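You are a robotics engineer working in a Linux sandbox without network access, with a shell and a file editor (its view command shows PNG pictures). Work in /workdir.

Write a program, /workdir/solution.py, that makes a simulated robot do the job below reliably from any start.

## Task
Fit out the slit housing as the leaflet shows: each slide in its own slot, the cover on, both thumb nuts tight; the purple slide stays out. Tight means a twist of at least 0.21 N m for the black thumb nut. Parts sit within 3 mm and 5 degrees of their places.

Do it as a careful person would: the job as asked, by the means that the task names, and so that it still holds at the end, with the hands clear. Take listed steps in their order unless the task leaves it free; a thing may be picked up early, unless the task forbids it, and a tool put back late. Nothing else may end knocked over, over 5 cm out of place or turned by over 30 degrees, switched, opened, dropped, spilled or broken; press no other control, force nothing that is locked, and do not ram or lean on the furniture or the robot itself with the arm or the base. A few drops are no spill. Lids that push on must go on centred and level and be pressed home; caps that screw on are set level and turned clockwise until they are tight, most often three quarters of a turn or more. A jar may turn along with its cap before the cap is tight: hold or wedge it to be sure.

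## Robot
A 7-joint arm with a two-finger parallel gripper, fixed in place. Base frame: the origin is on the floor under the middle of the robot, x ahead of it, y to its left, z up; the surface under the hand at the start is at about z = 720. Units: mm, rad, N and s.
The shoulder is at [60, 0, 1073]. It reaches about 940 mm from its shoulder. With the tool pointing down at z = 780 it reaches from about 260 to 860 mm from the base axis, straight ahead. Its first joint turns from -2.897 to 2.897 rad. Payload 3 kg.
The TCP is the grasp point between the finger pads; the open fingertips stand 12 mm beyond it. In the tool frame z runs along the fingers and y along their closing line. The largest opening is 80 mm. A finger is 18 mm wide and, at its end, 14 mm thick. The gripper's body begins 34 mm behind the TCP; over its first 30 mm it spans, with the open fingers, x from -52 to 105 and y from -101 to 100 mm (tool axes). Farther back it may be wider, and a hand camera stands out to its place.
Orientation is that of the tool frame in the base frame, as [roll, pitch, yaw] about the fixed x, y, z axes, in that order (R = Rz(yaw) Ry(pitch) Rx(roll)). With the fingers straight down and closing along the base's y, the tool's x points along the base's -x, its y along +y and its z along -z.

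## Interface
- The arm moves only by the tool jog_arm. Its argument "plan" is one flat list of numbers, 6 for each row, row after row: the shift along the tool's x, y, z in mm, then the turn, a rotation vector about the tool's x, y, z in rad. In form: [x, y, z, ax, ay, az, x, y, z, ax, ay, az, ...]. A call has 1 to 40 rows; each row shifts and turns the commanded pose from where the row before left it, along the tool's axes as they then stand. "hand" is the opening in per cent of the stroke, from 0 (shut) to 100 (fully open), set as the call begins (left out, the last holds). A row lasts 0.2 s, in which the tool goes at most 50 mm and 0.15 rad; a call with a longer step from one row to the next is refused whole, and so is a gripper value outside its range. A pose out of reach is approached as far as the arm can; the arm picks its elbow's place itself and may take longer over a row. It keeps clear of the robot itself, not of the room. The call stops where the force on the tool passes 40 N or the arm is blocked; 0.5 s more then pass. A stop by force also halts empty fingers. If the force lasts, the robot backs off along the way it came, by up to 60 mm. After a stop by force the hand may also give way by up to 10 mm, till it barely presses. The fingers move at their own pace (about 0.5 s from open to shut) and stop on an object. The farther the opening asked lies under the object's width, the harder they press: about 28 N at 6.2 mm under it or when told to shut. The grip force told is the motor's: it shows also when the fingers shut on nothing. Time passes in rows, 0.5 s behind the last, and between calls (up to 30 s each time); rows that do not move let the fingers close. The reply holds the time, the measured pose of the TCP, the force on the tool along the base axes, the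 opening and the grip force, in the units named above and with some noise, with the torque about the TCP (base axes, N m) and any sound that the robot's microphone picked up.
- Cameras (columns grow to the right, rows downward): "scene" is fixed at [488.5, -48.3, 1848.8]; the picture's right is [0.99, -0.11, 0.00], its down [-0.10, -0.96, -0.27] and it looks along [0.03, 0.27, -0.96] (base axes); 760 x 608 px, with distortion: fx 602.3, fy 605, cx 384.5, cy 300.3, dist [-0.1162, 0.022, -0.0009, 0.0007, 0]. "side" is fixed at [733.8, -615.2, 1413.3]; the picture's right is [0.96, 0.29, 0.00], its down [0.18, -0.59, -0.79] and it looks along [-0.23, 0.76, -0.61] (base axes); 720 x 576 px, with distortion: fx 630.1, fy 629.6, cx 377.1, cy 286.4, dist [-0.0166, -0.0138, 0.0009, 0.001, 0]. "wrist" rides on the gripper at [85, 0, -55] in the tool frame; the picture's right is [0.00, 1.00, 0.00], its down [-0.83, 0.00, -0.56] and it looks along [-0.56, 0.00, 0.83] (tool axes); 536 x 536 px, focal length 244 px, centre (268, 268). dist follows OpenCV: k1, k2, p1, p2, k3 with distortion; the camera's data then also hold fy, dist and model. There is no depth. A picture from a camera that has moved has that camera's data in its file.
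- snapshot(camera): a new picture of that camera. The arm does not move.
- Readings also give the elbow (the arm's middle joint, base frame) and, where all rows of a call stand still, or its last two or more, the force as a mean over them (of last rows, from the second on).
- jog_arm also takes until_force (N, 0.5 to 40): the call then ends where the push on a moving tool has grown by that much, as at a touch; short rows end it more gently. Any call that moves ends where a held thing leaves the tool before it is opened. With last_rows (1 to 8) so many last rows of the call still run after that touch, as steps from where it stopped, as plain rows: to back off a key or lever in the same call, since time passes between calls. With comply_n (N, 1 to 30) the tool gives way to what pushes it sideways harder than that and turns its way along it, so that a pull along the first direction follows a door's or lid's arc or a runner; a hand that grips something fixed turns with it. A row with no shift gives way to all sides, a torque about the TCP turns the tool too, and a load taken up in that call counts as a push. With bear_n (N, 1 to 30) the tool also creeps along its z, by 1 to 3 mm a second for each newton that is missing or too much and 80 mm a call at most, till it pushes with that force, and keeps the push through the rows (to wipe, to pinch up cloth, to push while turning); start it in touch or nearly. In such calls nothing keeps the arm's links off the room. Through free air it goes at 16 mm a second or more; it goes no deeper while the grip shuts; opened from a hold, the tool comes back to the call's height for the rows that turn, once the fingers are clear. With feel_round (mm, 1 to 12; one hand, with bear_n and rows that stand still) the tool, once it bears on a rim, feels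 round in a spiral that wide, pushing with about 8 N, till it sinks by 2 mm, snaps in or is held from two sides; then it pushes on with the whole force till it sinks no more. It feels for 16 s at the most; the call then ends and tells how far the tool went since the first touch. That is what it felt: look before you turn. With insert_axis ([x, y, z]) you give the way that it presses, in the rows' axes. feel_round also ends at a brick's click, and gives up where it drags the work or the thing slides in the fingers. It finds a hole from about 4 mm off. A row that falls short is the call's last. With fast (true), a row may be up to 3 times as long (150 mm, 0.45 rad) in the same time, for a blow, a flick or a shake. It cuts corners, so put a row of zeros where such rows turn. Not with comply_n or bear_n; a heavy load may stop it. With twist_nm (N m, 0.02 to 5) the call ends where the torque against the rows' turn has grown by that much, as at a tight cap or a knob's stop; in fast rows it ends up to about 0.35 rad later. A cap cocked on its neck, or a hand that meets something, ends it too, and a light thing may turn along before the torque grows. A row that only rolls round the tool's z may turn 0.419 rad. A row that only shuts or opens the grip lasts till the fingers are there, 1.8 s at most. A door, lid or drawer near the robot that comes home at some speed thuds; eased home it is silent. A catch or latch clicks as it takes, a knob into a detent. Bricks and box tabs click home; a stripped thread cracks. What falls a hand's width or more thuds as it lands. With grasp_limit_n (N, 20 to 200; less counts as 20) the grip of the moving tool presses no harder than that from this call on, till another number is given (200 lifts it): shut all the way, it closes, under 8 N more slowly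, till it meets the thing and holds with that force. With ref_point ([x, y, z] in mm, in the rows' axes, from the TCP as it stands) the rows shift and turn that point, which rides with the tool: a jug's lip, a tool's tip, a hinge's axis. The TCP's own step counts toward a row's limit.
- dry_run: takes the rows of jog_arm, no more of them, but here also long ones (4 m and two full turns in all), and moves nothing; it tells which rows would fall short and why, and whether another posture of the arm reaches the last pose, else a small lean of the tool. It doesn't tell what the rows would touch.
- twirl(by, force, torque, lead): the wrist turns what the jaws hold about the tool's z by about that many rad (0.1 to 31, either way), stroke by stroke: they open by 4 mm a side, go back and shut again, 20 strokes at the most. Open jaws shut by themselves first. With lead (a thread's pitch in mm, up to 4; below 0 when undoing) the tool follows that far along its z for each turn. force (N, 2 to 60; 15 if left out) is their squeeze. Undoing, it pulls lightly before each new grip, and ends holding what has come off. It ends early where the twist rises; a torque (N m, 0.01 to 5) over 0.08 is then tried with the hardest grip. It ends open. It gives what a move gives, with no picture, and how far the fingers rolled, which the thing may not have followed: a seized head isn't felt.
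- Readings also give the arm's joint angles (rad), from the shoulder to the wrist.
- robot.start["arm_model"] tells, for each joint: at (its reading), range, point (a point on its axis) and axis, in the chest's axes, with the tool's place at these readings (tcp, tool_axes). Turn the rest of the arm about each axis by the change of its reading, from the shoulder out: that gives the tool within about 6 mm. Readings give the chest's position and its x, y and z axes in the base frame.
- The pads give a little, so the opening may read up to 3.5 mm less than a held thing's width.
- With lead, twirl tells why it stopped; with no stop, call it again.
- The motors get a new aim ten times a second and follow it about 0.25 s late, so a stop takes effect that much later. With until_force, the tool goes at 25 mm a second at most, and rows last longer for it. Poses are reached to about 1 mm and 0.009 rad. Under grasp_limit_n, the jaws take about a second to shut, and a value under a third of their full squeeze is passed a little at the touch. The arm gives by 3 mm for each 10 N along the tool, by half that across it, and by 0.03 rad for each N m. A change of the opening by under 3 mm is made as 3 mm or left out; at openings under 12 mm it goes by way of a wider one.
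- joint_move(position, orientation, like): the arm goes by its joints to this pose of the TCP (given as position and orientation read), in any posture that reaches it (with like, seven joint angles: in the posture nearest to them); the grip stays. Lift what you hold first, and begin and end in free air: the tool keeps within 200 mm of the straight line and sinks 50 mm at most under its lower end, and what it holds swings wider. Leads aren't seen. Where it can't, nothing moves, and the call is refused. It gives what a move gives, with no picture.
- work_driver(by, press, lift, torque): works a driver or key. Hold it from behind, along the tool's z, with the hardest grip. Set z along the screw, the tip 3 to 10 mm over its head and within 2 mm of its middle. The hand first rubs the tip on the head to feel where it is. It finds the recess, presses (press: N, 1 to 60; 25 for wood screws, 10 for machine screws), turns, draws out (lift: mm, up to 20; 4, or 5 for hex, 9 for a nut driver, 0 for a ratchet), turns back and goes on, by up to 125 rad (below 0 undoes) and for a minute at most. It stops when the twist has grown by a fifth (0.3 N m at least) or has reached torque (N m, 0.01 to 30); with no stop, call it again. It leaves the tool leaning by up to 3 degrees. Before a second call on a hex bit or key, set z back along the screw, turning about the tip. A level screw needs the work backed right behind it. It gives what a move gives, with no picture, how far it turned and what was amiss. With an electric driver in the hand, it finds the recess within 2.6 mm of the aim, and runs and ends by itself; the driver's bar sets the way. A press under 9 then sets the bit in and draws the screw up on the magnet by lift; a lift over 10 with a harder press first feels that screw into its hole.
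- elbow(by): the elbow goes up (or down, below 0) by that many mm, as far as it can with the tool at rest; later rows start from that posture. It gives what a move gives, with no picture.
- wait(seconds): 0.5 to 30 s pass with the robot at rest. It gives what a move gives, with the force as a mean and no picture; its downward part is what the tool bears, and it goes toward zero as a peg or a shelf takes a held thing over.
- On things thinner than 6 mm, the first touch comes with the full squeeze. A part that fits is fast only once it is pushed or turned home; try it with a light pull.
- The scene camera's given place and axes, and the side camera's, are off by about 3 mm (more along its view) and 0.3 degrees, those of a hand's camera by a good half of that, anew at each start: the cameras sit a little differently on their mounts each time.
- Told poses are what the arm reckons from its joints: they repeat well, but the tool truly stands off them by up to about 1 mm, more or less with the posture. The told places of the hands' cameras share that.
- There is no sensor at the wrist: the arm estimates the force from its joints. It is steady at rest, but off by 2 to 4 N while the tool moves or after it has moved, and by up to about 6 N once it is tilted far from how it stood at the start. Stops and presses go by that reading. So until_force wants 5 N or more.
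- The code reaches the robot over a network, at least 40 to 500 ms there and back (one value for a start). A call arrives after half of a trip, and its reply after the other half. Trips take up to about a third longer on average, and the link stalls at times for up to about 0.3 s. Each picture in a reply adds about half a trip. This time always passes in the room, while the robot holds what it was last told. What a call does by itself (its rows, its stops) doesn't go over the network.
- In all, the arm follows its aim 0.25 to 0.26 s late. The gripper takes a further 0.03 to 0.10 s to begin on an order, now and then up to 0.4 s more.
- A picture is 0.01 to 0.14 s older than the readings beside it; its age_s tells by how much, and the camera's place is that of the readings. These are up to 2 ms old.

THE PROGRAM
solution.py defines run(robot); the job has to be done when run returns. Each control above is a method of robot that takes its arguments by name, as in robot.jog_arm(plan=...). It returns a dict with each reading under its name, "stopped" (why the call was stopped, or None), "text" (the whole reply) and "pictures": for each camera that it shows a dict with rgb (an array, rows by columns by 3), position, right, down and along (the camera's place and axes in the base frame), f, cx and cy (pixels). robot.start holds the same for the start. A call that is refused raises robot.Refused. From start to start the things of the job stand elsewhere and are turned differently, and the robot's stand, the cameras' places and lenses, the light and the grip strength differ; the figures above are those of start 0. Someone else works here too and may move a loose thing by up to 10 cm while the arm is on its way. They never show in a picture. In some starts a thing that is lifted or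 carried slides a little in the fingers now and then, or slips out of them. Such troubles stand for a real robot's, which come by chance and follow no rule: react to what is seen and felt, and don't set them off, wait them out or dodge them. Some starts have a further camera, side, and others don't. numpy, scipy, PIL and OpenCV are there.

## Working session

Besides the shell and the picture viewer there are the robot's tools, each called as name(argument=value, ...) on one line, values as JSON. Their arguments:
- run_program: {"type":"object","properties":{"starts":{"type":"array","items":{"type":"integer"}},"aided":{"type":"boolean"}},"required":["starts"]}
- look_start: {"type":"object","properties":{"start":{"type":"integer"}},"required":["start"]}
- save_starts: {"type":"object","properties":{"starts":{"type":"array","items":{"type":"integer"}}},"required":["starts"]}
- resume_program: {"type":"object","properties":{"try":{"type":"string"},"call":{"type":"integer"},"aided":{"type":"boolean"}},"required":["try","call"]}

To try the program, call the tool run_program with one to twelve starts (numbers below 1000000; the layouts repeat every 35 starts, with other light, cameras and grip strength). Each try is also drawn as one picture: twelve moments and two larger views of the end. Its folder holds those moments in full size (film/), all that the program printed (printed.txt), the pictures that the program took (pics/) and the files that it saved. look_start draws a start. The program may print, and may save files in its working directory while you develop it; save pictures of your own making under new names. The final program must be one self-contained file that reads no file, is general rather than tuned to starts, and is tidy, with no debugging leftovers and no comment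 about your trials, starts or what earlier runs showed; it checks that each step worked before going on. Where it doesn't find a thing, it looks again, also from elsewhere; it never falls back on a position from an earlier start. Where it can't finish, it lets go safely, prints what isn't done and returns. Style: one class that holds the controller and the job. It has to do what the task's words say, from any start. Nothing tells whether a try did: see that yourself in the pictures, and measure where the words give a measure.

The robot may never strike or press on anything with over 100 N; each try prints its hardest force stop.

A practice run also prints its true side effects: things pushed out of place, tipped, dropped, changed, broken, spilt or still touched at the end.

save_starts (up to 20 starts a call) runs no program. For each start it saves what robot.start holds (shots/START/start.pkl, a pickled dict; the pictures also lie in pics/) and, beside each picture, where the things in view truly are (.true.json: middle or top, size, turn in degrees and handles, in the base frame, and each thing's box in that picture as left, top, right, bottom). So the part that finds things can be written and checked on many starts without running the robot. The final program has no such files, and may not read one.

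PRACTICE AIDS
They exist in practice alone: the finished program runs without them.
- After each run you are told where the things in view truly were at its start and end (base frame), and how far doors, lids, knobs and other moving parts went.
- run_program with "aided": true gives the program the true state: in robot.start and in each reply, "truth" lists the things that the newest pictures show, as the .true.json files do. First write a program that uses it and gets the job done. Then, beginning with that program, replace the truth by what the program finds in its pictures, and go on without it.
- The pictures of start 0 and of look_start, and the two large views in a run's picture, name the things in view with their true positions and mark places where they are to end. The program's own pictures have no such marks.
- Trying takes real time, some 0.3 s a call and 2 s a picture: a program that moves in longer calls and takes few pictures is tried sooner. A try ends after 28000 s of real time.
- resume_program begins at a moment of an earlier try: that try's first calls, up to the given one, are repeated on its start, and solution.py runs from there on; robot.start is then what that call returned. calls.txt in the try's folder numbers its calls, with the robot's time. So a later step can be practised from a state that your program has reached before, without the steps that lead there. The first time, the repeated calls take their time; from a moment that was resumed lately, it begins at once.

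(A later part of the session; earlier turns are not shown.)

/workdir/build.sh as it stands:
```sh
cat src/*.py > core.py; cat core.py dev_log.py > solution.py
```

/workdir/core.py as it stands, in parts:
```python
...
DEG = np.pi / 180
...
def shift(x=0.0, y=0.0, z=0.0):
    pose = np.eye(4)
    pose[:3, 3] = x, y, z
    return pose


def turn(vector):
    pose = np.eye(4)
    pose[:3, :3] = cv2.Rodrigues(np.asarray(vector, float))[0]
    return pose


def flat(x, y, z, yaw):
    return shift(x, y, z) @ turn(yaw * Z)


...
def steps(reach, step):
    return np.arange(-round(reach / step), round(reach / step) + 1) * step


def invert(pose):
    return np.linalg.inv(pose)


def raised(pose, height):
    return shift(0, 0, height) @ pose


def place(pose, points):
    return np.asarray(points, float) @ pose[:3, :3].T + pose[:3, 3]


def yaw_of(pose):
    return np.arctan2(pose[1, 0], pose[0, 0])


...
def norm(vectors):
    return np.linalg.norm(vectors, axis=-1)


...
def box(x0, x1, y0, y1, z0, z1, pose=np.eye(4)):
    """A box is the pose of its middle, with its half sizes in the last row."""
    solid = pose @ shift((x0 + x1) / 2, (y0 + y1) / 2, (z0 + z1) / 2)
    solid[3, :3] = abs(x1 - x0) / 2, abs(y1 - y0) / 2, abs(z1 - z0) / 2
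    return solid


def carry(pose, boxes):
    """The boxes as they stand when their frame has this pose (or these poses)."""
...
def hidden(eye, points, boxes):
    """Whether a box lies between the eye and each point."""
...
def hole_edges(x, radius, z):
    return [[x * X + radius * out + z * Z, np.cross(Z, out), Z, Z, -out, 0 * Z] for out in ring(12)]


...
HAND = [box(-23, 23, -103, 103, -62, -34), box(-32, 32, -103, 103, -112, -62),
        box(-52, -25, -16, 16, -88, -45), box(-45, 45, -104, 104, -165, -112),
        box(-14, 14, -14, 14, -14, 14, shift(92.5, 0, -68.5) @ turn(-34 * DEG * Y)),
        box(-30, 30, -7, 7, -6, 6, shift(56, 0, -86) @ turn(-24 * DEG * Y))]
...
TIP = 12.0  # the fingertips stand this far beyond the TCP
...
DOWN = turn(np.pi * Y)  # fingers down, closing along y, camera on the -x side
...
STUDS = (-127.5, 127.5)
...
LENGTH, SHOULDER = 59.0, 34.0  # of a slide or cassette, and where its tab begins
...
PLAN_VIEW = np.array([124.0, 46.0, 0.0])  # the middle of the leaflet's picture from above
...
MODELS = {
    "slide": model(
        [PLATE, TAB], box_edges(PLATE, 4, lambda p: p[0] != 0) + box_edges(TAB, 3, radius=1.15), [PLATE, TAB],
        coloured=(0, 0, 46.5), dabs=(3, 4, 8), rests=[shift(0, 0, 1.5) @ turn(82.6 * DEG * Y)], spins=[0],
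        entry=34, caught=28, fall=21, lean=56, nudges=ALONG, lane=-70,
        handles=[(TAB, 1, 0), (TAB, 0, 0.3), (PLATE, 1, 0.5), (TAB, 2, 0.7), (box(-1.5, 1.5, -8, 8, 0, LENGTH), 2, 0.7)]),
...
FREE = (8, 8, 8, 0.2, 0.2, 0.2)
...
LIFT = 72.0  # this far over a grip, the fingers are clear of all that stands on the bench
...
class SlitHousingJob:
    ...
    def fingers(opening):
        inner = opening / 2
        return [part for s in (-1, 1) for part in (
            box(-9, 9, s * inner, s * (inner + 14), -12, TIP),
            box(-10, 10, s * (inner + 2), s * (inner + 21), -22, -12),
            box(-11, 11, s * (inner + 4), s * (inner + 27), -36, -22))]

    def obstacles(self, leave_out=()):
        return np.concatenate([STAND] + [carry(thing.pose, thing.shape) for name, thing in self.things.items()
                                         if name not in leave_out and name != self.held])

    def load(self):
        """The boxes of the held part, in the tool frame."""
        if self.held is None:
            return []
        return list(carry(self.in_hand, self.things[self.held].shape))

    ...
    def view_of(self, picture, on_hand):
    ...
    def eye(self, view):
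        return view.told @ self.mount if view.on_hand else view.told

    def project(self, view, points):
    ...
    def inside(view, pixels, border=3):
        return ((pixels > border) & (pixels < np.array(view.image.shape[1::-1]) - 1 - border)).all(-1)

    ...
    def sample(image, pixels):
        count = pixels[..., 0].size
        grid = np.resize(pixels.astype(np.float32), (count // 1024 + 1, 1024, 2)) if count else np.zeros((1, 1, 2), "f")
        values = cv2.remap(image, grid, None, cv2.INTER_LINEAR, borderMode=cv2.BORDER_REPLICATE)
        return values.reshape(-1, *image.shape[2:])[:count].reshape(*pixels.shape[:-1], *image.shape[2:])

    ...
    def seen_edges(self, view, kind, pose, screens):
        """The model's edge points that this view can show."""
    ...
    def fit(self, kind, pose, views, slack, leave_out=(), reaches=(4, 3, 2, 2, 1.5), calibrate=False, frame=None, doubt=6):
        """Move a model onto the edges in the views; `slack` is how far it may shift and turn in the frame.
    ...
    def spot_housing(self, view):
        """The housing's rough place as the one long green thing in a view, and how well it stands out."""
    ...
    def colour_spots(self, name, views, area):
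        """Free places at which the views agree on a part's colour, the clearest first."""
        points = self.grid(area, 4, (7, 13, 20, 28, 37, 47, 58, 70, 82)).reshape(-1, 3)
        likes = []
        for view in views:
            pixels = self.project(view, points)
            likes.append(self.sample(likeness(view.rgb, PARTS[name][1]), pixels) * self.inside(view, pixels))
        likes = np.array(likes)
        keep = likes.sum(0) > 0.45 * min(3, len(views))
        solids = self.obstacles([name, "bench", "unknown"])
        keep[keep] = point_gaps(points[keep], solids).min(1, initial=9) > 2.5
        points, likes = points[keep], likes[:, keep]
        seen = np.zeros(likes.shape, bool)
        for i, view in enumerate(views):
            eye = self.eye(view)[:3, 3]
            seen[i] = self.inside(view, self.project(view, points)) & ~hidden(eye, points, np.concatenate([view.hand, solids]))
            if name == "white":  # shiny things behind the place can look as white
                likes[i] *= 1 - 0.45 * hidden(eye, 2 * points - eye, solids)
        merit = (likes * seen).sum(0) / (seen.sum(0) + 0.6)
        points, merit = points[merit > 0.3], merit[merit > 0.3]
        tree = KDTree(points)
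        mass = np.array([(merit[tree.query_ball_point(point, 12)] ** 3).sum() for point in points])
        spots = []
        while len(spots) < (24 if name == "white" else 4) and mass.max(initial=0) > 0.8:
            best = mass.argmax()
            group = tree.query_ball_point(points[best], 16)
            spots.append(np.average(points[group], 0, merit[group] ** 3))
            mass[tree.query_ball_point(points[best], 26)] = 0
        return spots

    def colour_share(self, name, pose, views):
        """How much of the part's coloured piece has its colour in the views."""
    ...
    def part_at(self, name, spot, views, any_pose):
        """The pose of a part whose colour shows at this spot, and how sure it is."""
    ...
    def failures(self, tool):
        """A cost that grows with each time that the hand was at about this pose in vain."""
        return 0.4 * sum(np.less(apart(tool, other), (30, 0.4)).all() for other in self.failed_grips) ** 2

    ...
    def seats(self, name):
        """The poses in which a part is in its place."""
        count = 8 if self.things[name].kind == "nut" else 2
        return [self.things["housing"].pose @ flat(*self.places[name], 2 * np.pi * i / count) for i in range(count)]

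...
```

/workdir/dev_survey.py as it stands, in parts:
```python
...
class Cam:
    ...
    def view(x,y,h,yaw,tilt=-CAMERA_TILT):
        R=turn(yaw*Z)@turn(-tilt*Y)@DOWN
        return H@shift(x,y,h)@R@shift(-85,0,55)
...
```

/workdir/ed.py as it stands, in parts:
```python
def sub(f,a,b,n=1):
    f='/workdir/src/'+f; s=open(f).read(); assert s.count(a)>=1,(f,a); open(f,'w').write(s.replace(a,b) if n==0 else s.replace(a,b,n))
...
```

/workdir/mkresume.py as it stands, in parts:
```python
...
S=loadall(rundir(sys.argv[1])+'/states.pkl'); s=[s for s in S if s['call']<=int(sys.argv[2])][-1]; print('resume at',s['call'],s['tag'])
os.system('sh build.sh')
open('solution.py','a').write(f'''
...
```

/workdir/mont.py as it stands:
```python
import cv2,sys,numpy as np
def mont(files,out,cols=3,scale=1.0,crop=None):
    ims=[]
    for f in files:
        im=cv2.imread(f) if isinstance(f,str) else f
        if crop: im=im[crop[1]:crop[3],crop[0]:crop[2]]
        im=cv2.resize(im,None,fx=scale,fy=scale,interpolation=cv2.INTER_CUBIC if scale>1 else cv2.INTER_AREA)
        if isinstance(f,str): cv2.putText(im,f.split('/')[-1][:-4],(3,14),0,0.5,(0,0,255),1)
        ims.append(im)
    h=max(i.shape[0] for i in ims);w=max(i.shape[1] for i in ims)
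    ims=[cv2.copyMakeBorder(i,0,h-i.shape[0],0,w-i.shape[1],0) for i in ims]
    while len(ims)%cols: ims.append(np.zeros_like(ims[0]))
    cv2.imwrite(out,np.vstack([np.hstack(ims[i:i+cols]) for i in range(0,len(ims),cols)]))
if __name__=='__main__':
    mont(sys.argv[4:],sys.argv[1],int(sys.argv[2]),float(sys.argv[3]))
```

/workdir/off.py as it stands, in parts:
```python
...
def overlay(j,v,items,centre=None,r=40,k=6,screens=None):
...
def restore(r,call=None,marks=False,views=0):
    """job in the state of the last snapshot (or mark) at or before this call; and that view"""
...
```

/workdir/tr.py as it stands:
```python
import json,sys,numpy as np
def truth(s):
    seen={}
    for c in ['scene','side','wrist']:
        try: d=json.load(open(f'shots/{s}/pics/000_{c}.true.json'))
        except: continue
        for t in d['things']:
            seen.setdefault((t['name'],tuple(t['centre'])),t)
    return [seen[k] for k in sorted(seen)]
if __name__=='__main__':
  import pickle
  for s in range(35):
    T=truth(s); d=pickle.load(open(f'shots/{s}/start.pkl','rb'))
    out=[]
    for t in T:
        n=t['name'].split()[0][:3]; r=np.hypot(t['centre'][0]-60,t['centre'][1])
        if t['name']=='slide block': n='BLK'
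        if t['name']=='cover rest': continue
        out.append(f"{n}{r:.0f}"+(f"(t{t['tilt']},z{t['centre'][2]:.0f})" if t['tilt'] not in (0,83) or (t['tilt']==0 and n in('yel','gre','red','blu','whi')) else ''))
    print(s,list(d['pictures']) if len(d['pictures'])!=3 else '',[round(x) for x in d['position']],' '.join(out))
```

```bash
cd /workdir && awk 'length>120 {print FILENAME": "$0}' src/*.py | sed 's/src\///'
```

```text
00_head.py:     return [box(-radius, radius, -0.42 * radius, 0.42 * radius, z0, z1, flat(x, 0, 0, a * DEG)) for a in range(0, 180, 45)]
00_head.py:     return SimpleNamespace(shape=shape, edges=np.array(edges, float), screens=list(screens), **{"outline": False, **more})
10_models.py: ALONG = 2.4 * np.array([(0, 0), (1, 0), (-1, 0), (2, 0), (-2, 0), (3, 0), (-3, 0), (0, 0.8), (0, -0.8), (0.5, 0), (-0.5, 0),
10_models.py:         handles=[(TAB, 1, 0), (TAB, 0, 0.3), (PLATE, 1, 0.5), (TAB, 2, 0.7), (box(-1.5, 1.5, -8, 8, 0, LENGTH), 2, 0.7)]),
10_models.py:         + on_both_faces(opening_edges(0, 91, 10, 3, step=8, end_step=2.5) + [p for x in STUDS for p in hole_edges(x, 4.7, 3)],
10_models.py:     "housing": model([BODY, box(-165, 165, -50, 50, 0, 6), box(-158, 158, -18, 18, 10, 46), box(145, 172, -13, 13, 14, 42)]
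10_models.py:     "leaflet": model([box(-211, 211, -1, 301, -6, 1, BOARD), box(-211, 211, 0, 195, 0, 4), box(-150, 150, 120, 195, 0, 200)],
30_vision.py:     def fit(self, kind, pose, views, slack, leave_out=(), reaches=(4, 3, 2, 2, 1.5), calibrate=False, frame=None, doubt=6):
30_vision.py:             _, score, _, (column, row) = cv2.minMaxLoc(cv2.filter2D(green, -1, inner / inner.sum() - outer / outer.sum()))
30_vision.py:         near = [view for view in near if abs(view.told[:3, 0] @ self.bench[:3, 1]) > 0.9 and view.told[2, 3] > BENCH_Z + 250]
30_vision.py:             seen[i] = self.inside(view, self.project(view, points)) & ~hidden(eye, points, np.concatenate([view.hand, solids]))
40_plan.py:         for spin, (handle, axis, cost), (skew, roll) in itertools.product(part.spins, part.handles, np.array(slants) * DEG):
40_plan.py:                 found.append(SimpleNamespace(lying=square, at=at, face=face, half=handle[3, order], tool=tool, cost=None,
40_plan.py:         offsets = np.array([a * along + b * np.cross(along, closing) for a in steps(12, 2) for b in np.arange(-8, 24, 0.75)])
40_plan.py:             tips, itself = [box_gaps(carry([tool], self.fingers(opening)), boxes, offsets)[0] for boxes in (solids, lying)]
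40_plan.py:         rises, loose = np.arange(3, LIFT, 4)[:, None] * Z, self.obstacles([name, "housing", "block", "leaflet", *leave_out])
40_plan.py:         wanted = self.bench[:3, :2] @ (np.clip(x, -400, 420) - x, max(0.1, MODELS[self.things[self.held].kind].lane - y))
40_plan.py:         solids, offsets = carry([self.pose], HAND + self.fingers(self.width) + self.load()), ins[:, None] + ups[:, None] * Z
40_plan.py:             self.postures[key] = self.posture([raised(tool, LIFT), raised(tool, LIFT / 2), raised(tool, height)], [name])
40_plan.py:             tool = flat(*outline.mean(0), 0) @ turn(lean) @ turn((yaw_of(self.bench) + yaw * DEG) * Z) @ DOWN @ shift(0, 0, -TIP)
40_plan.py:         cost = (brink + abs(reach - 540) / 150 + 60 / np.clip(room, 1, 120) + norm(points - self.things[name].pose[:3, 3]) / 600
50_look.py:             pose, score = self.spot_housing(self.view_of(self.robot.snapshot(camera="scene")["pictures"]["scene"], False))
50_look.py:         left, right = [spots[ink(spots, 3.5).sum(1).argmin()] for spots in (PLAN_VIEW + window + x * X for x in (-52, 52))]
50_look.py:             near = [view for view in views if len(self.seen_edges(view, name, thing.pose, self.obstacles([name]))) > 35][:4]
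50_look.py:         """Make sure of where a part is: look where it was last, then over the whole bench; each third time, begin there."""
60_hand.py:             fits = [self.fit(thing.kind, view.tool @ guess, [view], ASKEW, reaches=(6, 4, 3, 2, 2)) for guess in guesses]
60_hand.py:         poses = np.array([frame @ turn(tilt * DEG * Y) @ shift(0, 0, height - 34) for height in range(0, 35, 2) for tilt in tilts])
```

```bash
cd /workdir && cp core.py /tmp/before.py && cat > e.py <<'E'
import glob
def wrap(marker):
    """break the one long line that holds marker just before it, aligned with the innermost open bracket"""
    for f in sorted(glob.glob('src/*.py')):
        L=open(f).read().split('\n')
        for i,l in enumerate(L):
            if len(l)>120 and marker in l:
                k=l.index(marker); st=[]
                for p,c in enumerate(l[:k]):
                    if c in '([{': st.append(p)
                    elif c in ')]}' and st: st.pop()
                ind=len(l)-len(l.lstrip())
                col=ind+4 if l[k-1] in '([' else st[-1]+1
                L[i]=l[:k].rstrip()+'\n'+' '*col+l[k:]
                open(f,'w').write('\n'.join(L)); return
    print('missing',marker)
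from ed import *
sub('10_models.py''','''(0, 0.8), (0, -0.8), (0.5, 0), (-0.5, 0),
                        (4, 0)''','''(0, 0.8), (0, -0.8),
                        (0.5, 0), (-0.5, 0), (4, 0)''')
sub('10_models.py','''end_step=2.5) + [p for x in STUDS for p in hole_edges(x, 4.7, 3)],
                        shift(0, 0, 3)),''','''end_step=2.5)
                        + [p for x in STUDS for p in hole_edges(x, 4.7, 3)], shift(0, 0, 3)),''')
sub('40_plan.py','''found.append(SimpleNamespace(lying=square, at=at, face=face, half=handle[3, order], tool=tool, cost=None,
                                             slant=abs(skew) + abs(roll), guess=guess + self.failures(at @ tool)))''','''found.append(SimpleNamespace(
                    lying=square, at=at, face=face, half=handle[3, order], tool=tool, cost=None,
                    slant=abs(skew) + abs(roll), guess=guess + self.failures(at @ tool)))''')
sub('40_plan.py','''            tool = flat(*outline.mean(0), 0) @ turn(lean) @ turn((yaw_of(self.bench) + yaw * DEG) * Z) @ DOWN @ shift(0, 0, -TIP)
''','''            tool = (flat(*outline.mean(0), 0) @ turn(lean) @ turn((yaw_of(self.bench) + yaw * DEG) * Z)
                    @ DOWN @ shift(0, 0, -TIP))
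''')
for m in ['for a in range(0, 180, 45)','**{"outline"','(box(-1.5, 1.5, -8, 8, 0, LENGTH)','box(145, 172','box(-150, 150, 120','frame=None, doubt','cv2.filter2D(green','if abs(view.told[:3, 0] @','part.spins, part.handles','for a in steps(12, 2)','for boxes in (solids, lying)','max(0.1, MODELS','[raised(tool, LIFT), raised(tool, LIFT / 2), raised(tool, height)]','+ norm(points - self.things','for spots in (PLAN_VIEW','if len(self.seen_edges(view, name','for guess in guesses','for height in range(0, 35, 2)']: wrap(m)
import ast,os
os.system('sh build.sh'); print(ast.dump(ast.parse(open('core.py').read()))==ast.dump(ast.parse(open('/tmp/before.py').read())))
sub('30_vision.py','''            eye = self.eye(view)[:3, 3]
            seen[i] = self.inside(view, self.project(view, points)) & ~hidden(eye, points, np.concatenate([view.hand, solids]))
''','''            eye, screens = self.eye(view)[:3, 3], np.concatenate([view.hand, solids])
            seen[i] = self.inside(view, self.project(view, points)) & ~hidden(eye, points, screens)
''')
sub('40_plan.py','''        rises, loose = np.arange(3, LIFT, 4)[:, None] * Z, self.obstacles(''','''        rises = np.arange(3, LIFT, 4)[:, None] * Z
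        loose = self.obstacles(''')
sub('40_plan.py','''        solids, offsets = carry([self.pose], HAND + self.fingers(self.width) + self.load()), ins[:, None] + ups[:, None] * Z
''','''        offsets = ins[:, None] + ups[:, None] * Z
        solids = carry([self.pose], HAND + self.fingers(self.width) + self.load())
''')
sub('50_look.py','''            pose, score = self.spot_housing(self.view_of(self.robot.snapshot(camera="scene")["pictures"]["scene"], False))
''','''            picture = self.robot.snapshot(camera="scene")["pictures"]["scene"]
            pose, score = self.spot_housing(self.view_of(picture, False))
''')
sub('50_look.py','''"""Make sure of where a part is: look where it was last, then over the whole bench; each third time, begin there."""''','''"""Make sure of where a part is: look where it was last (but not each third time), then over the whole bench."""''')
E
python3 e.py; sh build.sh; awk 'length>120' core.py; python3 - <<'E'
import ast,re
s=open('/workdir/core.py').read(); t=ast.parse(s)
names=[n.name for n in ast.walk(t) if isinstance(n,ast.FunctionDef)]+[x.id for n in t.body if isinstance(n,ast.Assign) for tg in n.targets for x in ast.walk(tg) if isinstance(x,ast.Name)]
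print([n for n in names if len(re.findall(r'\b'+n+r'\b',s))<2])
E
python3 -c "import solution"
```

```text
True
['__init__']
```

run_program(starts=[79,80,81,82,83,84,85,86,87,88,89,92])

```text
start 79: the program ran to its end; ended at 1342 s after 576 calls; force stops 0; side effects: none; picture: runs/059_start79/film.png
truly, at the start (base frame, mm): yellow attenuator slide middle [384.0, 132.0, 725.0], turned -173.0 degrees; green nickel filter slide middle [359.0, 244.0, 728.0], turned 45.0 degrees; red divergence slit slide middle [69.0, 515.0, 725.0], turned 118.0 degrees; blue beam mask slide middle [253.0, 340.0, 725.0], turned 144.0 degrees; white scatter slit slide middle [402.0, 575.0, 725.0], turned 66.0 degrees; brass foil cassette middle [152.0, 621.0, 749.0], turned -11.0 degrees; brass foil cassette middle [306.0, 506.0, 749.0], turned -60.0 degrees; slotted cover middle [695.0, 58.0, 737.0], turned 54.0 degrees; black thumb nut middle [774.0, -41.0, 733.0], turned -23.0 degrees; black thumb nut middle [558.0, 57.0, 733.0], turned 93.0 degrees; cover rest middle [695.0, 58.0, 727.0], turned -36.0 degrees
truly, at the end (base frame, mm): yellow attenuator slide middle [408.0, 292.0, 766.0], turned 135.0 degrees; green nickel filter slide middle [425.0, 275.0, 766.0], turned 135.0 degrees; red divergence slit slide middle [442.0, 258.0, 766.0], turned 135.0 degrees; blue beam mask slide middle [458.0, 241.0, 766.0], turned 135.0 degrees; white scatter slit slide middle [476.0, 224.0, 766.0], turned 135.0 degrees; brass foil cassette middle [384.0, 315.0, 766.0], turned 135.0 degrees; brass foil cassette middle [499.0, 200.0, 766.0], turned 135.0 degrees; slotted cover middle [442.0, 259.0, 773.0], turned 135.0 degrees; black thumb nut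 middle [532.0, 168.0, 789.0], turned 10.0 degrees; black thumb nut middle [351.0, 349.0, 789.0], turned 147.0 degrees; leaflet middle [600.0, 374.0, 853.0], turned -45.0 degrees; purple pinhole slide middle [215.0, 485.0, 759.0], turned -45.0 degrees; slide block middle [226.0, 474.0, 736.0], turned -45.0 degrees; cover rest middle [695.0, 58.0, 727.0], turned -36.0 degrees
The slit housing is fitted out.

start 80: the program ran to its end; ended at 1515 s after 696 calls; force stops 0; side effects: none; picture: runs/059_start80/film.png
truly, at the start (base frame, mm): yellow attenuator slide middle [337.0, 669.0, 725.0], turned -59.0 degrees; green nickel filter slide middle [538.0, 624.0, 725.0], turned 2.0 degrees; red divergence slit slide middle [402.0, 586.0, 725.0], turned -139.0 degrees; blue beam mask slide middle [240.0, 637.0, 725.0], turned -88.0 degrees; white scatter slit slide middle [449.0, 453.0, 728.0], turned -16.0 degrees; brass foil cassette middle [188.0, 546.0, 749.0], turned 48.0 degrees; brass foil cassette middle [307.0, 383.0, 749.0], turned -7.0 degrees; slotted cover middle [846.0, 51.0, 737.0], turned 31.0 degrees; black thumb nut middle [410.0, 318.0, 733.0], turned -148.0 degrees; black thumb nut middle [469.0, 285.0, 733.0], turned -67.0 degrees; purple pinhole slide middle [321.0, 520.0, 759.0], turned -45.0 degrees; slide block middle [332.0, 509.0, 736.0], turned -45.0 degrees; leaflet middle [706.0, 409.0, 853.0], turned -45.0 degrees
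truly, at the end (base frame, mm): yellow attenuator slide middle [514.0, 328.0, 766.0], turned 134.0 degrees; green nickel filter slide middle [531.0, 311.0, 766.0], turned 135.0 degrees; red divergence slit slide middle [548.0, 293.0, 766.0], turned 135.0 degrees; blue beam mask slide middle [565.0, 277.0, 766.0], turned 135.0 degrees; white scatter slit slide middle [581.0, 259.0, 766.0], turned 135.0 degrees; brass foil cassette middle [490.0, 351.0, 766.0], turned 135.0 degrees; brass foil cassette middle [605.0, 236.0, 766.0], turned 135.0 degrees; slotted cover middle [549.0, 293.0, 773.0], turned 135.0 degrees; black thumb nut middle [457.0, 384.0, 789.0], turned -52.0 degrees; black thumb nut middle [638.0, 203.0, 789.0], turned -134.0 degrees; leaflet middle [706.0, 409.0, 853.0], turned -45.0 degrees; purple pinhole slide middle [321.0, 520.0, 759.0], turned -45.0 degrees; slide block middle [332.0, 509.0, 736.0], turned -45.0 degrees
Setback: the green is not where it was.
Setback: the blue slipped out of the fingers.
Setback: the cover slipped out of the fingers.
The slit housing is fitted out.

start 81: the program ran to its end; ended at 1356 s after 614 calls; force stops 0; side effects: none; picture: runs/059_start81/film.png
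truly, at the start (base frame, mm): yellow attenuator slide middle [7.0, 466.0, 725.0], turned 167.0 degrees; green nickel filter slide middle [253.0, 606.0, 728.0], turned -88.0 degrees; red divergence slit slide middle [392.0, 606.0, 727.0], turned -90.0 degrees; blue beam mask slide middle [239.0, 453.0, 725.0], turned 165.0 degrees; white scatter slit slide middle [372.0, 473.0, 725.0], turned 174.0 degrees; brass foil cassette middle [129.0, 737.0, 749.0], turned 6.0 degrees; brass foil cassette middle [136.0, 454.0, 749.0], turned -137.0 degrees; slotted cover middle [713.0, 564.0, 737.0], turned 98.0 degrees; black thumb nut middle [490.0, 485.0, 733.0], turned 70.0 degrees; black thumb nut middle [609.0, 490.0, 733.0], turned 12.0 degrees; purple pinhole slide middle [59.0, 545.0, 759.0], turned 0.0 degrees; slide block middle [75.0, 545.0, 736.0], turned 0.0 degrees
truly, at the end (base frame, mm): yellow attenuator slide middle [332.0, 546.0, 766.0], turned 0.0 degrees; green nickel filter slide middle [356.0, 545.0, 766.0], turned 0.0 degrees; red divergence slit slide middle [380.0, 545.0, 766.0], turned 180.0 degrees; blue beam mask slide middle [404.0, 545.0, 766.0], turned 180.0 degrees; white scatter slit slide middle [428.0, 546.0, 766.0], turned 180.0 degrees; brass foil cassette middle [300.0, 545.0, 766.0], turned 180.0 degrees; brass foil cassette middle [462.0, 544.0, 766.0], turned -180.0 degrees; slotted cover middle [381.0, 545.0, 773.0], turned 180.0 degrees; black thumb nut middle [252.0, 545.0, 789.0], turned 160.0 degrees; black thumb nut middle [508.0, 545.0, 789.0], turned 91.0 degrees; leaflet middle [410.0, 739.0, 853.0], turned 0.0 degrees; purple pinhole slide middle [59.0, 545.0, 760.0], turned 0.0 degrees; slide block middle [75.0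, 545.0, 736.0], turned 0.0 degrees; cover rest middle [713.0, 564.0, 727.0], turned 8.0 degrees
The slit housing is fitted out.

start 82: the program ran to its end; ended at 1254 s after 618 calls; force stops 0; side effects: none; picture: runs/059_start82/film.png
truly, at the start (base frame, mm): yellow attenuator slide middle [420.0, -193.0, 728.0], turned -159.0 degrees; green nickel filter slide middle [718.0, 168.0, 725.0], turned -100.0 degrees; red divergence slit slide middle [621.0, 201.0, 725.0], turned -42.0 degrees; blue beam mask slide middle [550.0, 294.0, 725.0], turned 152.0 degrees; white scatter slit slide middle [624.0, 113.0, 725.0], turned -162.0 degrees; brass foil cassette middle [402.0, -143.0, 749.0], turned -12.0 degrees; brass foil cassette middle [397.0, 164.0, 749.0], turned 154.0 degrees; slotted cover middle [531.0, -555.0, 737.0], turned 0.0 degrees; black thumb nut middle [491.0, -374.0, 733.0], turned -117.0 degrees; black thumb nut middle [489.0, -479.0, 733.0], turned -96.0 degrees; purple pinhole slide middle [495.0, 141.0, 759.0], turned -90.0 degrees; slide block middle [495.0, 125.0, 736.0], turned -90.0 degrees
truly, at the end (base frame, mm): yellow attenuator slide middle [496.0, -132.0, 766.0], turned 89.0 degrees; green nickel filter slide middle [495.0, -156.0, 766.0], turned 90.0 degrees; red divergence slit slide middle [495.0, -180.0, 766.0], turned 90.0 degrees; blue beam mask slide middle [495.0, -204.0, 766.0], turned 90.0 degrees; white scatter slit slide middle [495.0, -228.0, 766.0], turned 90.0 degrees; brass foil cassette middle [495.0, -261.0, 766.0], turned 90.0 degrees; brass foil cassette middle [496.0, -99.0, 766.0], turned 90.0 degrees; slotted cover middle [495.0, -179.0, 773.0], turned 90.0 degrees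; black thumb nut middle [495.0, -52.0, 789.0], turned -48.0 degrees; black thumb nut middle [495.0, -308.0, 789.0], turned -160.0 degrees; leaflet middle [677.0, -185.0, 853.0], turned -89.0 degrees; purple pinhole slide middle [495.0, 141.0, 759.0], turned -90.0 degrees; slide block middle [495.0, 125.0, 736.0], turned -90.0 degrees
The slit housing is fitted out.

start 83: the program ran to its end; ended at 1188 s after 740 calls; force stops 0; side effects: none; picture: runs/059_start83/film.png
truly, at the start (base frame, mm): yellow attenuator slide middle [358.0, 356.0, 729.0], turned -69.0 degrees; green nickel filter slide middle [174.0, 572.0, 725.0], turned -148.0 degrees; red divergence slit slide middle [452.0, 227.0, 728.0], turned 45.0 degrees; blue beam mask slide middle [412.0, 448.0, 725.0], turned -65.0 degrees; white scatter slit slide middle [348.0, 277.0, 725.0], turned 8.0 degrees; brass foil cassette middle [435.0, 593.0, 749.0], turned -43.0 degrees; brass foil cassette middle [195.0, 434.0, 749.0], turned 18.0 degrees; slotted cover middle [813.0, 50.0, 737.0], turned 63.0 degrees; black thumb nut middle [646.0, 105.0, 733.0], turned 140.0 degrees; black thumb nut middle [555.0, 93.0, 733.0], turned -4.0 degrees
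truly, at the end (base frame, mm): yellow attenuator slide middle [479.0, 292.0, 766.0], turned 135.0 degrees; green nickel filter slide middle [495.0, 275.0, 766.0], turned 135.0 degrees; red divergence slit slide middle [512.0, 258.0, 766.0], turned 135.0 degrees; blue beam mask slide middle [530.0, 242.0, 766.0], turned 135.0 degrees; white scatter slit slide middle [546.0, 224.0, 766.0], turned 135.0 degrees; brass foil cassette middle [570.0, 201.0, 766.0], turned 135.0 degrees; brass foil cassette middle [456.0, 316.0, 766.0], turned -45.0 degrees; slotted cover middle [813.0, 50.0, 737.0], turned 63.0 degrees; black thumb nut middle [646.0, 105.0, 733.0], turned 140.0 degrees; black thumb nut middle [555.0, 93.0, 733.0], turned -4.0 degrees; leaflet middle [671.0, 374.0, 853.0], turned -45.0 degrees; purple pinhole slide middle [286.0, 485.0, 759.0], turned -45.0 degrees; slide block middle [297.0, 474.0, 736.0], turned -45.0 degrees
Setback: the white slipped out of the fingers.
Setback: the white is not where it was.
Setback: the fingers missed the white.
Setback: the fingers missed the white.
Setback: the white is not where it was.
Setback: the white is not where it was.
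Setback: the fingers missed the white.
Setback: the white is not where it was.
Setback: the white is not where it was.
Setback: the white was not found.
Setback: the white is not where it was.
Setback: the white is not where it was.
Not done: white, cover, first nut, second nut.

start 84: the program ran to its end; ended at 1316 s after 621 calls; force stops 0; side effects: none; picture: runs/059_start84/film.png
truly, at the start (base frame, mm): yellow attenuator slide middle [402.0, 574.0, 725.0], turned 128.0 degrees; green nickel filter slide middle [425.0, 332.0, 728.0], turned 45.0 degrees; red divergence slit slide middle [427.0, 666.0, 725.0], turned 129.0 degrees; blue beam mask slide middle [288.0, 665.0, 725.0], turned 142.0 degrees; white scatter slit slide middle [435.0, 251.0, 725.0], turned 177.0 degrees; brass foil cassette middle [243.0, 474.0, 749.0], turned -80.0 degrees; brass foil cassette middle [479.0, 610.0, 749.0], turned -67.0 degrees; slotted cover middle [823.0, 169.0, 737.0], turned 56.0 degrees; black thumb nut middle [538.0, 171.0, 733.0], turned -5.0 degrees; black thumb nut middle [626.0, 137.0, 733.0], turned -27.0 degrees; leaflet middle [645.0, 428.0, 853.0], turned -44.0 degrees; purple pinhole slide middle [286.0, 556.0, 759.0], turned -45.0 degrees; slide block middle [297.0, 545.0, 736.0], turned -45.0 degrees
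truly, at the end (base frame, mm): yellow attenuator slide middle [478.0, 363.0, 766.0], turned -45.0 degrees; green nickel filter slide middle [495.0, 346.0, 766.0], turned 135.0 degrees; red divergence slit slide middle [513.0, 329.0, 766.0], turned 135.0 degrees; blue beam mask slide middle [529.0, 311.0, 766.0], turned 135.0 degrees; white scatter slit slide middle [546.0, 295.0, 766.0], turned 135.0 degrees; brass foil cassette middle [455.0, 386.0, 766.0], turned -45.0 degrees; brass foil cassette middle [570.0, 272.0, 766.0], turned 136.0 degrees; slotted cover middle [512.0, 330.0, 773.0], turned 135.0 degrees; black thumb nut middle [422.0, 419.0, 789.0], turned -2.0 degrees; black thumb nut middle [603.0, 238.0, 789.0], turned -42.0 degrees; leaflet middle [645.0, 428.0, 853.0], turned -44.0 degrees; purple pinhole slide middle [286.0, 556.0, 759.0], turned -45.0 degrees; slide block middle [297.0, 545.0, 736.0], turned -45.0 degrees; cover rest middle [823.0, 169.0, 727.0], turned -34.0 degrees
The slit housing is fitted out.

start 85: the program ran to its end; ended at 1599 s after 729 calls; force stops 0; side effects: none; picture: runs/059_start85/film.png
truly, at the start (base frame, mm): yellow attenuator slide middle [573.0, -452.0, 725.0], turned 82.0 degrees; green nickel filter slide middle [525.0, -251.0, 725.0], turned 58.0 degrees; red divergence slit slide middle [337.0, -489.0, 728.0], turned -45.0 degrees; blue beam mask slide middle [488.0, -308.0, 725.0], turned -83.0 degrees; white scatter slit slide middle [468.0, -404.0, 728.0], turned -125.0 degrees; brass foil cassette middle [713.0, -302.0, 749.0], turned -107.0 degrees; brass foil cassette middle [601.0, -207.0, 749.0], turned -95.0 degrees; slotted cover middle [121.0, -824.0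, 737.0], turned -67.0 degrees; black thumb nut middle [238.0, -523.0, 733.0], turned 122.0 degrees; black thumb nut middle [207.0, -612.0, 733.0], turned 121.0 degrees; purple pinhole slide middle [591.0, -321.0, 759.0], turned -135.0 degrees; slide block middle [580.0, -332.0, 736.0], turned -135.0 degrees
truly, at the end (base frame, mm): yellow attenuator slide middle [398.0, -514.0, 766.0], turned -135.0 degrees; green nickel filter slide middle [381.0, -531.0, 766.0], turned 45.0 degrees; red divergence slit slide middle [364.0, -548.0, 766.0], turned 45.0 degrees; blue beam mask slide middle [347.0, -565.0, 766.0], turned 45.0 degrees; white scatter slit slide middle [330.0, -582.0, 766.0], turned 45.0 degrees; brass foil cassette middle [422.0, -491.0, 766.0], turned 45.0 degrees; brass foil cassette middle [306.0, -605.0, 766.0], turned -135.0 degrees; slotted cover middle [365.0, -548.0, 773.0], turned 45.0 degrees; black thumb nut middle [455.0, -457.0, 789.0], turned 70.0 degrees; black thumb nut middle [274.0, -639.0, 789.0], turned 21.0 degrees; leaflet middle [467.0, -701.0, 853.0], turned -132.0 degrees; purple pinhole slide middle [591.0, -321.0, 759.0], turned -135.0 degrees; slide block middle [580.0, -332.0, 736.0], turned -135.0 degrees
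Setback: the red is not where it was.
Setback: the white is not where it was.
Setback: the fingers missed the second nut.
The slit housing is fitted out.

start 86: the program ran to its end; ended at 1830 s after 740 calls; force stops 0; side effects: none; picture: runs/059_start86/film.png
truly, at the start (base frame, mm): yellow attenuator slide middle [510.0, 584.0, 725.0], turned -113.0 degrees; green nickel filter slide middle [323.0, 378.0, 725.0], turned -171.0 degrees; red divergence slit slide middle [545.0, 181.0, 725.0], turned 89.0 degrees; blue beam mask slide middle [467.0, 485.0, 725.0], turned 96.0 degrees; white scatter slit slide middle [288.0, 441.0, 725.0], turned -38.0 degrees; brass foil cassette middle [501.0, 662.0, 749.0], turned -35.0 degrees; brass foil cassette middle [379.0, 340.0, 749.0], turned 177.0 degrees; slotted cover middle [862.0, 123.0, 737.0], turned 47.0 degrees; black thumb nut middle [659.0, 88.0, 733.0], turned 16.0 degrees; black thumb nut middle [580.0, 71.0, 733.0], turned -80.0 degrees
truly, at the end (base frame, mm): yellow attenuator slide middle [549.0, 292.0, 766.0], turned -45.0 degrees; green nickel filter slide middle [566.0, 276.0, 766.0], turned 135.0 degrees; red divergence slit slide middle [583.0, 258.0, 766.0], turned 135.0 degrees; blue beam mask slide middle [601.0, 241.0, 766.0], turned 135.0 degrees; white scatter slit slide middle [617.0, 224.0, 766.0], turned 135.0 degrees; brass foil cassette middle [526.0, 316.0, 766.0], turned -45.0 degrees; brass foil cassette middle [641.0, 201.0, 766.0], turned 135.0 degrees; slotted cover middle [584.0, 258.0, 773.0], turned 135.0 degrees; black thumb nut middle [674.0, 168.0, 789.0], turned -101.0 degrees; black thumb nut middle [493.0, 349.0, 789.0], turned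 -101.0 degrees; leaflet middle [701.0, 386.0, 853.0], turned -46.0 degrees; purple pinhole slide middle [356.0, 485.0, 759.0], turned -45.0 degrees; slide block middle [368.0, 474.0, 736.0], turned -45.0 degrees; cover rest middle [862.0, 123.0, 727.0], turned -43.0 degrees
Setback: the blue slipped out of the fingers.
Setback: the white slipped out of the fingers.
The slit housing is fitted out.

start 87: the program ran to its end; ended at 1471 s after 624 calls; force stops 0; side effects: none; picture: runs/059_start87/film.png
truly, at the start (base frame, mm): yellow attenuator slide middle [268.0, 339.0, 725.0], turned 36.0 degrees; green nickel filter slide middle [395.0, 617.0, 725.0], turned 50.0 degrees; red divergence slit slide middle [400.0, 263.0, 725.0], turned 101.0 degrees; blue beam mask slide middle [158.0, 496.0, 725.0], turned 86.0 degrees; white scatter slit slide middle [303.0, 607.0, 725.0], turned -31.0 degrees; brass foil cassette middle [366.0, 522.0, 749.0], turned 141.0 degrees; brass foil cassette middle [115.0, 621.0, 749.0], turned 72.0 degrees; slotted cover middle [731.0, 73.0, 737.0], turned 52.0 degrees; black thumb nut middle [464.0, 170.0, 733.0], turned -67.0 degrees; black thumb nut middle [622.0, 109.0, 733.0], turned -175.0 degrees; leaflet middle [610.0, 411.0, 853.0], turned -48.0 degrees; cover rest middle [731.0, 73.0, 727.0], turned -38.0 degrees
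truly, at the end (base frame, mm): yellow attenuator slide middle [444.0, 327.0, 766.0], turned -45.0 degrees; green nickel filter slide middle [460.0, 310.0, 766.0], turned 135.0 degrees; red divergence slit slide middle [477.0, 293.0, 766.0], turned 135.0 degrees; blue beam mask slide middle [495.0, 277.0, 766.0], turned 135.0 degrees; white scatter slit slide middle [511.0, 260.0, 766.0], turned 135.0 degrees; brass foil cassette middle [535.0, 237.0, 766.0], turned -45.0 degrees; brass foil cassette middle [420.0, 351.0, 766.0], turned 135.0 degrees; slotted cover middle [477.0, 294.0, 773.0], turned 135.0 degrees; black thumb nut middle [387.0, 384.0, 789.0], turned -21.0 degrees; black thumb nut middle [568.0, 203.0, 789.0], turned 179.0 degrees; leaflet middle [610.0, 411.0, 853.0], turned -48.0 degrees; purple pinhole slide middle [250.0, 520.0, 759.0], turned -45.0 degrees; slide block middle [262.0, 509.0, 736.0], turned -45.0 degrees; cover rest middle [731.0, 73.0, 727.0], turned -38.0 degrees
The slit housing is fitted out.

start 88: the program ran to its end; ended at 1525 s after 648 calls; force stops 0; side effects: none; picture: runs/059_start88/film.png
truly, at the start (base frame, mm): yellow attenuator slide middle [257.0, 359.0, 725.0], turned -125.0 degrees; green nickel filter slide middle [350.0, 492.0, 727.0], turned -45.0 degrees; red divergence slit slide middle [276.0, 701.0, 725.0], turned 85.0 degrees; blue beam mask slide middle [339.0, 626.0, 725.0], turned 47.0 degrees; white scatter slit slide middle [341.0, 312.0, 725.0], turned 140.0 degrees; brass foil cassette middle [223.0, 415.0, 749.0], turned -136.0 degrees; brass foil cassette middle [297.0, 285.0, 749.0], turned -133.0 degrees; slotted cover middle [724.0, 130.0, 737.0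], turned 33.0 degrees; black thumb nut middle [551.0, 174.0, 733.0], turned -161.0 degrees; black thumb nut middle [452.0, 227.0, 733.0], turned 125.0 degrees; leaflet middle [600.0, 445.0, 853.0], turned -45.0 degrees; purple pinhole slide middle [215.0, 556.0, 759.0], turned -45.0 degrees; slide block middle [226.0, 544.0, 736.0], turned -45.0 degrees
truly, at the end (base frame, mm): yellow attenuator slide middle [408.0, 363.0, 766.0], turned 135.0 degrees; green nickel filter slide middle [424.0, 346.0, 766.0], turned -45.0 degrees; red divergence slit slide middle [442.0, 329.0, 766.0], turned 135.0 degrees; blue beam mask slide middle [459.0, 312.0, 766.0], turned 135.0 degrees; white scatter slit slide middle [476.0, 294.0, 766.0], turned 135.0 degrees; brass foil cassette middle [385.0, 386.0, 766.0], turned 135.0 degrees; brass foil cassette middle [500.0, 271.0, 766.0], turned -45.0 degrees; slotted cover middle [442.0, 328.0, 773.0], turned 135.0 degrees; black thumb nut middle [532.0, 238.0, 789.0], turned 157.0 degrees; black thumb nut middle [351.0, 419.0, 789.0], turned 164.0 degrees; leaflet middle [600.0, 445.0, 853.0], turned -45.0 degrees; purple pinhole slide middle [215.0, 556.0, 759.0], turned -45.0 degrees; slide block middle [226.0, 544.0, 736.0], turned -45.0 degrees; cover rest middle [724.0, 130.0, 727.0], turned -57.0 degrees
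The slit housing is fitted out.

start 89: the program ran to its end; ended at 1519 s after 700 calls; force stops 0; side effects: none; picture: runs/059_start89/film.png
truly, at the start (base frame, mm): yellow attenuator slide middle [380.0, 375.0, 728.0], turned 44.0 degrees; green nickel filter slide middle [286.0, 707.0, 725.0], turned 89.0 degrees; red divergence slit slide middle [111.0, 596.0, 725.0], turned 49.0 degrees; blue beam mask slide middle [115.0, 643.0, 725.0], turned -8.0 degrees; white scatter slit slide middle [329.0, 467.0, 727.0], turned -47.0 degrees; brass foil cassette middle [268.0, 450.0, 749.0], turned -44.0 degrees; brass foil cassette middle [181.0, 527.0, 749.0], turned 58.0 degrees; slotted cover middle [820.0, 191.0, 737.0], turned 29.0 degrees; black thumb nut middle [615.0, 175.0, 733.0], turned 51.0 degrees; black thumb nut middle [470.0, 243.0, 733.0], turned 96.0 degrees; leaflet middle [635.0, 480.0, 853.0], turned -45.0 degrees
truly, at the end (base frame, mm): yellow attenuator slide middle [444.0, 399.0, 766.0], turned -45.0 degrees; green nickel filter slide middle [460.0, 381.0, 766.0], turned -45.0 degrees; red divergence slit slide middle [477.0, 364.0, 766.0], turned 135.0 degrees; blue beam mask slide middle [495.0, 347.0, 766.0], turned 135.0 degrees; white scatter slit slide middle [511.0, 330.0, 766.0], turned 136.0 degrees; brass foil cassette middle [535.0, 306.0, 766.0], turned -45.0 degrees; brass foil cassette middle [420.0, 421.0, 766.0], turned -45.0 degrees; slotted cover middle [477.0, 364.0, 773.0], turned 135.0 degrees; black thumb nut middle [568.0, 274.0, 789.0], turned 40.0 degrees; black thumb nut middle [387.0, 455.0, 789.0], turned 98.0 degrees; leaflet middle [635.0, 480.0, 853.0], turned -45.0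 degrees; purple pinhole slide middle [250.0, 591.0, 759.0], turned -45.0 degrees; slide block middle [262.0, 580.0, 736.0], turned -45.0 degrees
The slit housing is fitted out.

start 92: the program ran to its end; ended at 1303 s after 635 calls; force stops 0; side effects: none; picture: runs/059_start92/film.png
truly, at the start (base frame, mm): yellow attenuator slide middle [482.0, 46.0, 727.0], turned 0.0 degrees; green nickel filter slide middle [607.0, 31.0, 728.0], turned -174.0 degrees; red divergence slit slide middle [647.0, 324.0, 725.0], turned -67.0 degrees; blue beam mask slide middle [443.0, 6.0, 725.0], turned 152.0 degrees; white scatter slit slide middle [463.0, 245.0, 725.0], turned 64.0 degrees; brass foil cassette middle [678.0, 160.0, 749.0], turned 166.0 degrees; brass foil cassette middle [457.0, 136.0, 749.0], turned -34.0 degrees; slotted cover middle [605.0, -439.0, 737.0], turned 15.0 degrees; black thumb nut middle [479.0, -129.0, 733.0], turned 74.0 degrees; black thumb nut middle [434.0, -236.0, 733.0], turned 35.0 degrees; leaflet middle [739.0, -110.0, 853.0], turned -90.0 degrees
truly, at the end (base frame, mm): yellow attenuator slide middle [545.0, -32.0, 766.0], turned 90.0 degrees; green nickel filter slide middle [546.0, -56.0, 766.0], turned 90.0 degrees; red divergence slit slide middle [545.0, -80.0, 766.0], turned 90.0 degrees; blue beam mask slide middle [545.0, -104.0, 766.0], turned 90.0 degrees; white scatter slit slide middle [545.0, -128.0, 766.0], turned 90.0 degrees; brass foil cassette middle [545.0, 1.0, 766.0], turned -90.0 degrees; brass foil cassette middle [545.0, -162.0, 766.0], turned -90.0 degrees; slotted cover middle [545.0, -80.0, 773.0], turned 90.0 degrees; black thumb nut middle [545.0, 48.0, 789.0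], turned 109.0 degrees; black thumb nut middle [545.0, -208.0, 789.0], turned 151.0 degrees; leaflet middle [739.0, -110.0, 853.0], turned -90.0 degrees; purple pinhole slide middle [545.0, 241.0, 759.0], turned -90.0 degrees; slide block middle [545.0, 225.0, 736.0], turned -90.0 degrees
The slit housing is fitted out.
```

```bash
cd /workdir && sed -n '/SITS blue/,$p' runs/059_start83/dev.txt | cut -c1-110 | head -56; grep -h "SITS whit" runs/0[345][0179]_*/dev.txt | awk '{print $4}' | cut -d/ -f2 | sort | tr '\n' ' '
```

```text
[356]  SITS blue 0.60/0.60 -0.2
[356]  layover whit (-315.0,80.2,1.5) 3s
[356] PICK whit (-119.7,-89.9,16.1) w16 o30 lean2 cost0.4 slant0
[361]  confirm whit 0.60/0.61 moved 0.9 [ 0.3  0.8 -0. ]
[371]   lifted 25.5 15.2
[372]   grip 0.54/0.79 (0.1,0.3,-0.1|-0.1,0.0,0.2) 
[375]   grip 0.56/0.84 (-0.5,-0.1,-0.2|0.0,0.1,-0.1) 
[379]  laid down {'whit': ('(-315.0,80.2,1.5)', True)}
[379] PICK whit (-315.0,126.8,17.6) w16 o30 lean38 cost1.1 slant0
[383]  confirm whit 0.66/0.66 moved 1.3 [ 1.  -0.6 -0. ]
[391]   lifted 27.0 15.5
[392]   grip 0.43/0.62 (0.0,0.1,-0.1|-0.1,-0.0,0.0) 
[392] INSERT whit lean45 cam-0.7 h20 cost0.5
[401]   housing 0.57/0.57 (0.7,-0.0,0.6|-0.0,0.0,-0.2)
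[401]   grip 0.38/0.70 (-0.1,0.1,0.7|-0.1,-0.0,0.1) 
[407]   stop feel insert r 16: the held thing left the tool 806.7 0.0
[407] SETBACK the white slipped out of the fingers
[420]  find whit 0.33 (155.4,-82.8,1.5) t83
[420]  looked round (48.6,-0.7,83.7)
[430] SETBACK the white is not where it was
[444]  find whit 0.40 (129.2,-37.6,83.0) t86
[444]  looked round (154.4,-36.7,7.5)
[444]  layover whit None 4s
[444] PICK whit (82.4,-38.7,90.5) w12 o26 lean1 cost0.5 slant0
[448]  confirm whit 0.43/0.43 moved 1.4 [-0.2 -1.3  0. ]
[456] SETBACK the fingers missed the white
[490]  find whit 0.42 (74.8,-9.0,1.5) t83
[499]  find whit 0.39 (-27.9,37.9,78.8) t74
[499]  looked round (75.7,37.1,7.5)
[499]  layover whit None 3s
[499] PICK whit (17.2,38.5,93.9) w12 o26 lean1 cost0.4 slant0
[503]  confirm whit 0.41/0.41 moved 0.4 [-0.   0.4 -0. ]
[511] SETBACK the fingers missed the white
[525]  find whit 0.43 (-126.2,38.3,72.7) t120
[525]  looked round (16.4,38.5,92.0)
[525]  layover whit None 2s
[525] PICK whit (-98.8,45.1,61.6) w59 o73 lean34 cost2.2 slant0
[530] SETBACK the white is not where it was
[541]  find whit 0.38 (74.7,38.4,23.6) t68
[541]  looked round (-85.8,39.5,49.7)
[541]  layover whit None 1s
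[541] PICK whit (49.9,47.1,40.5) w59 o73 lean32 cost2.6 slant0
[546] SETBACK the white is not where it was
[578]  find whit 0.34 (166.1,38.9,1.5) t83
[587]  find whit 0.45 (-16.2,40.0,117.4) t122
[587]  looked round (120.0,40.5,7.5)
[587]  layover whit None 2s
[587] PICK whit (23.6,39.9,104.7) w12 o26 lean2 cost0.7 slant0
[594]  confirm whit 0.32/0.35 moved 0.3 [-0.1  0.3 -0. ]
[602] SETBACK the fingers missed the white
[614]  find whit 0.53 (125.2,39.8,70.7) t64
[614]  looked round (23.0,39.9,92.7)
[614] PICK whit (81.1,39.8,104.5) w12 o26 lean54 cost1.9 slant0
[619] SETBACK the white is not where it was
[632]  find whit 0.35 (40.1,38.6,26.3) t76
[632]  looked round (83.5,39.8,91.3)
0.58 0.65 0.66 0.67 0.68 0.68 0.69 0.69 0.69 0.70 0.70 0.71 0.71 0.71 0.71 0.72 0.72 0.72 0.73 0.73 0.73 0.73 0.75 0.75 0.75 0.75 0.75 0.76 0.76 0.76 0.76 0.76 0.76 0.76 0.76 0.76 0.76 0.76 0.76 0.77 0.77 0.77 0.77 0.77 0.77 0.78 0.78 0.78 0.79 0.79 0.79 0.79 0.79 0.80 0.80 0.80 
```

```bash
cd /workdir && export OMP_NUM_THREADS=1 && cat > t41.py <<'E'
from off import *
j,V=restore('059_start83',420,views=3); seat=j.seats('white')[0]; del j.things['white']
ims=[overlay(j,v,[('slide',seat)],place(seat,46*Z),60,3) for v in V]
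mont(ims,'v/a.png',3)
print([np.round(j.sample(v.rgb,j.project(v,place(seat,[(0,0,55)]))),2) for v in V], j.colour_share('white',seat,V), j.fit('slide',seat,V,FREE,['white'])[1])
print([np.round(place(invert(j.bench),s)).tolist() for s in j.colour_spots('white',V,(-90,190,-140,140))])
p,s=j.part_at('white',place(seat,50*Z),V,True); print(s,(invert(seat)@p)[:3])
E
python3 t41.py
```

```text
[array([[1.31, 1.31, 1.33]], dtype=float32), array([[1.15, 1.13, 1.16]], dtype=float32), array([[1.42, 1.41, 1.44]], dtype=float32)] 0.44083947 0.7183318347831977
[[-46.0, 40.0, 21.0], [-2.0, 40.0, 21.0], [126.0, 40.0, 21.0], [129.0, -42.0, 20.0], [98.0, 40.0, 20.0], [-80.0, -42.0, 21.0], [-71.0, 41.0, 20.0], [155.0, -34.0, 22.0], [22.0, 41.0, 21.0], [-46.0, 37.0, 46.0], [-22.0, 38.0, 33.0], [-58.0, -43.0, 20.0], [77.0, 41.0, 20.0]]
0.5270420542280078 [[ 1.    0.01 -0.01  0.19]
 [-0.01  1.    0.   -0.58]
 [ 0.01 -0.    1.    1.41]]
```

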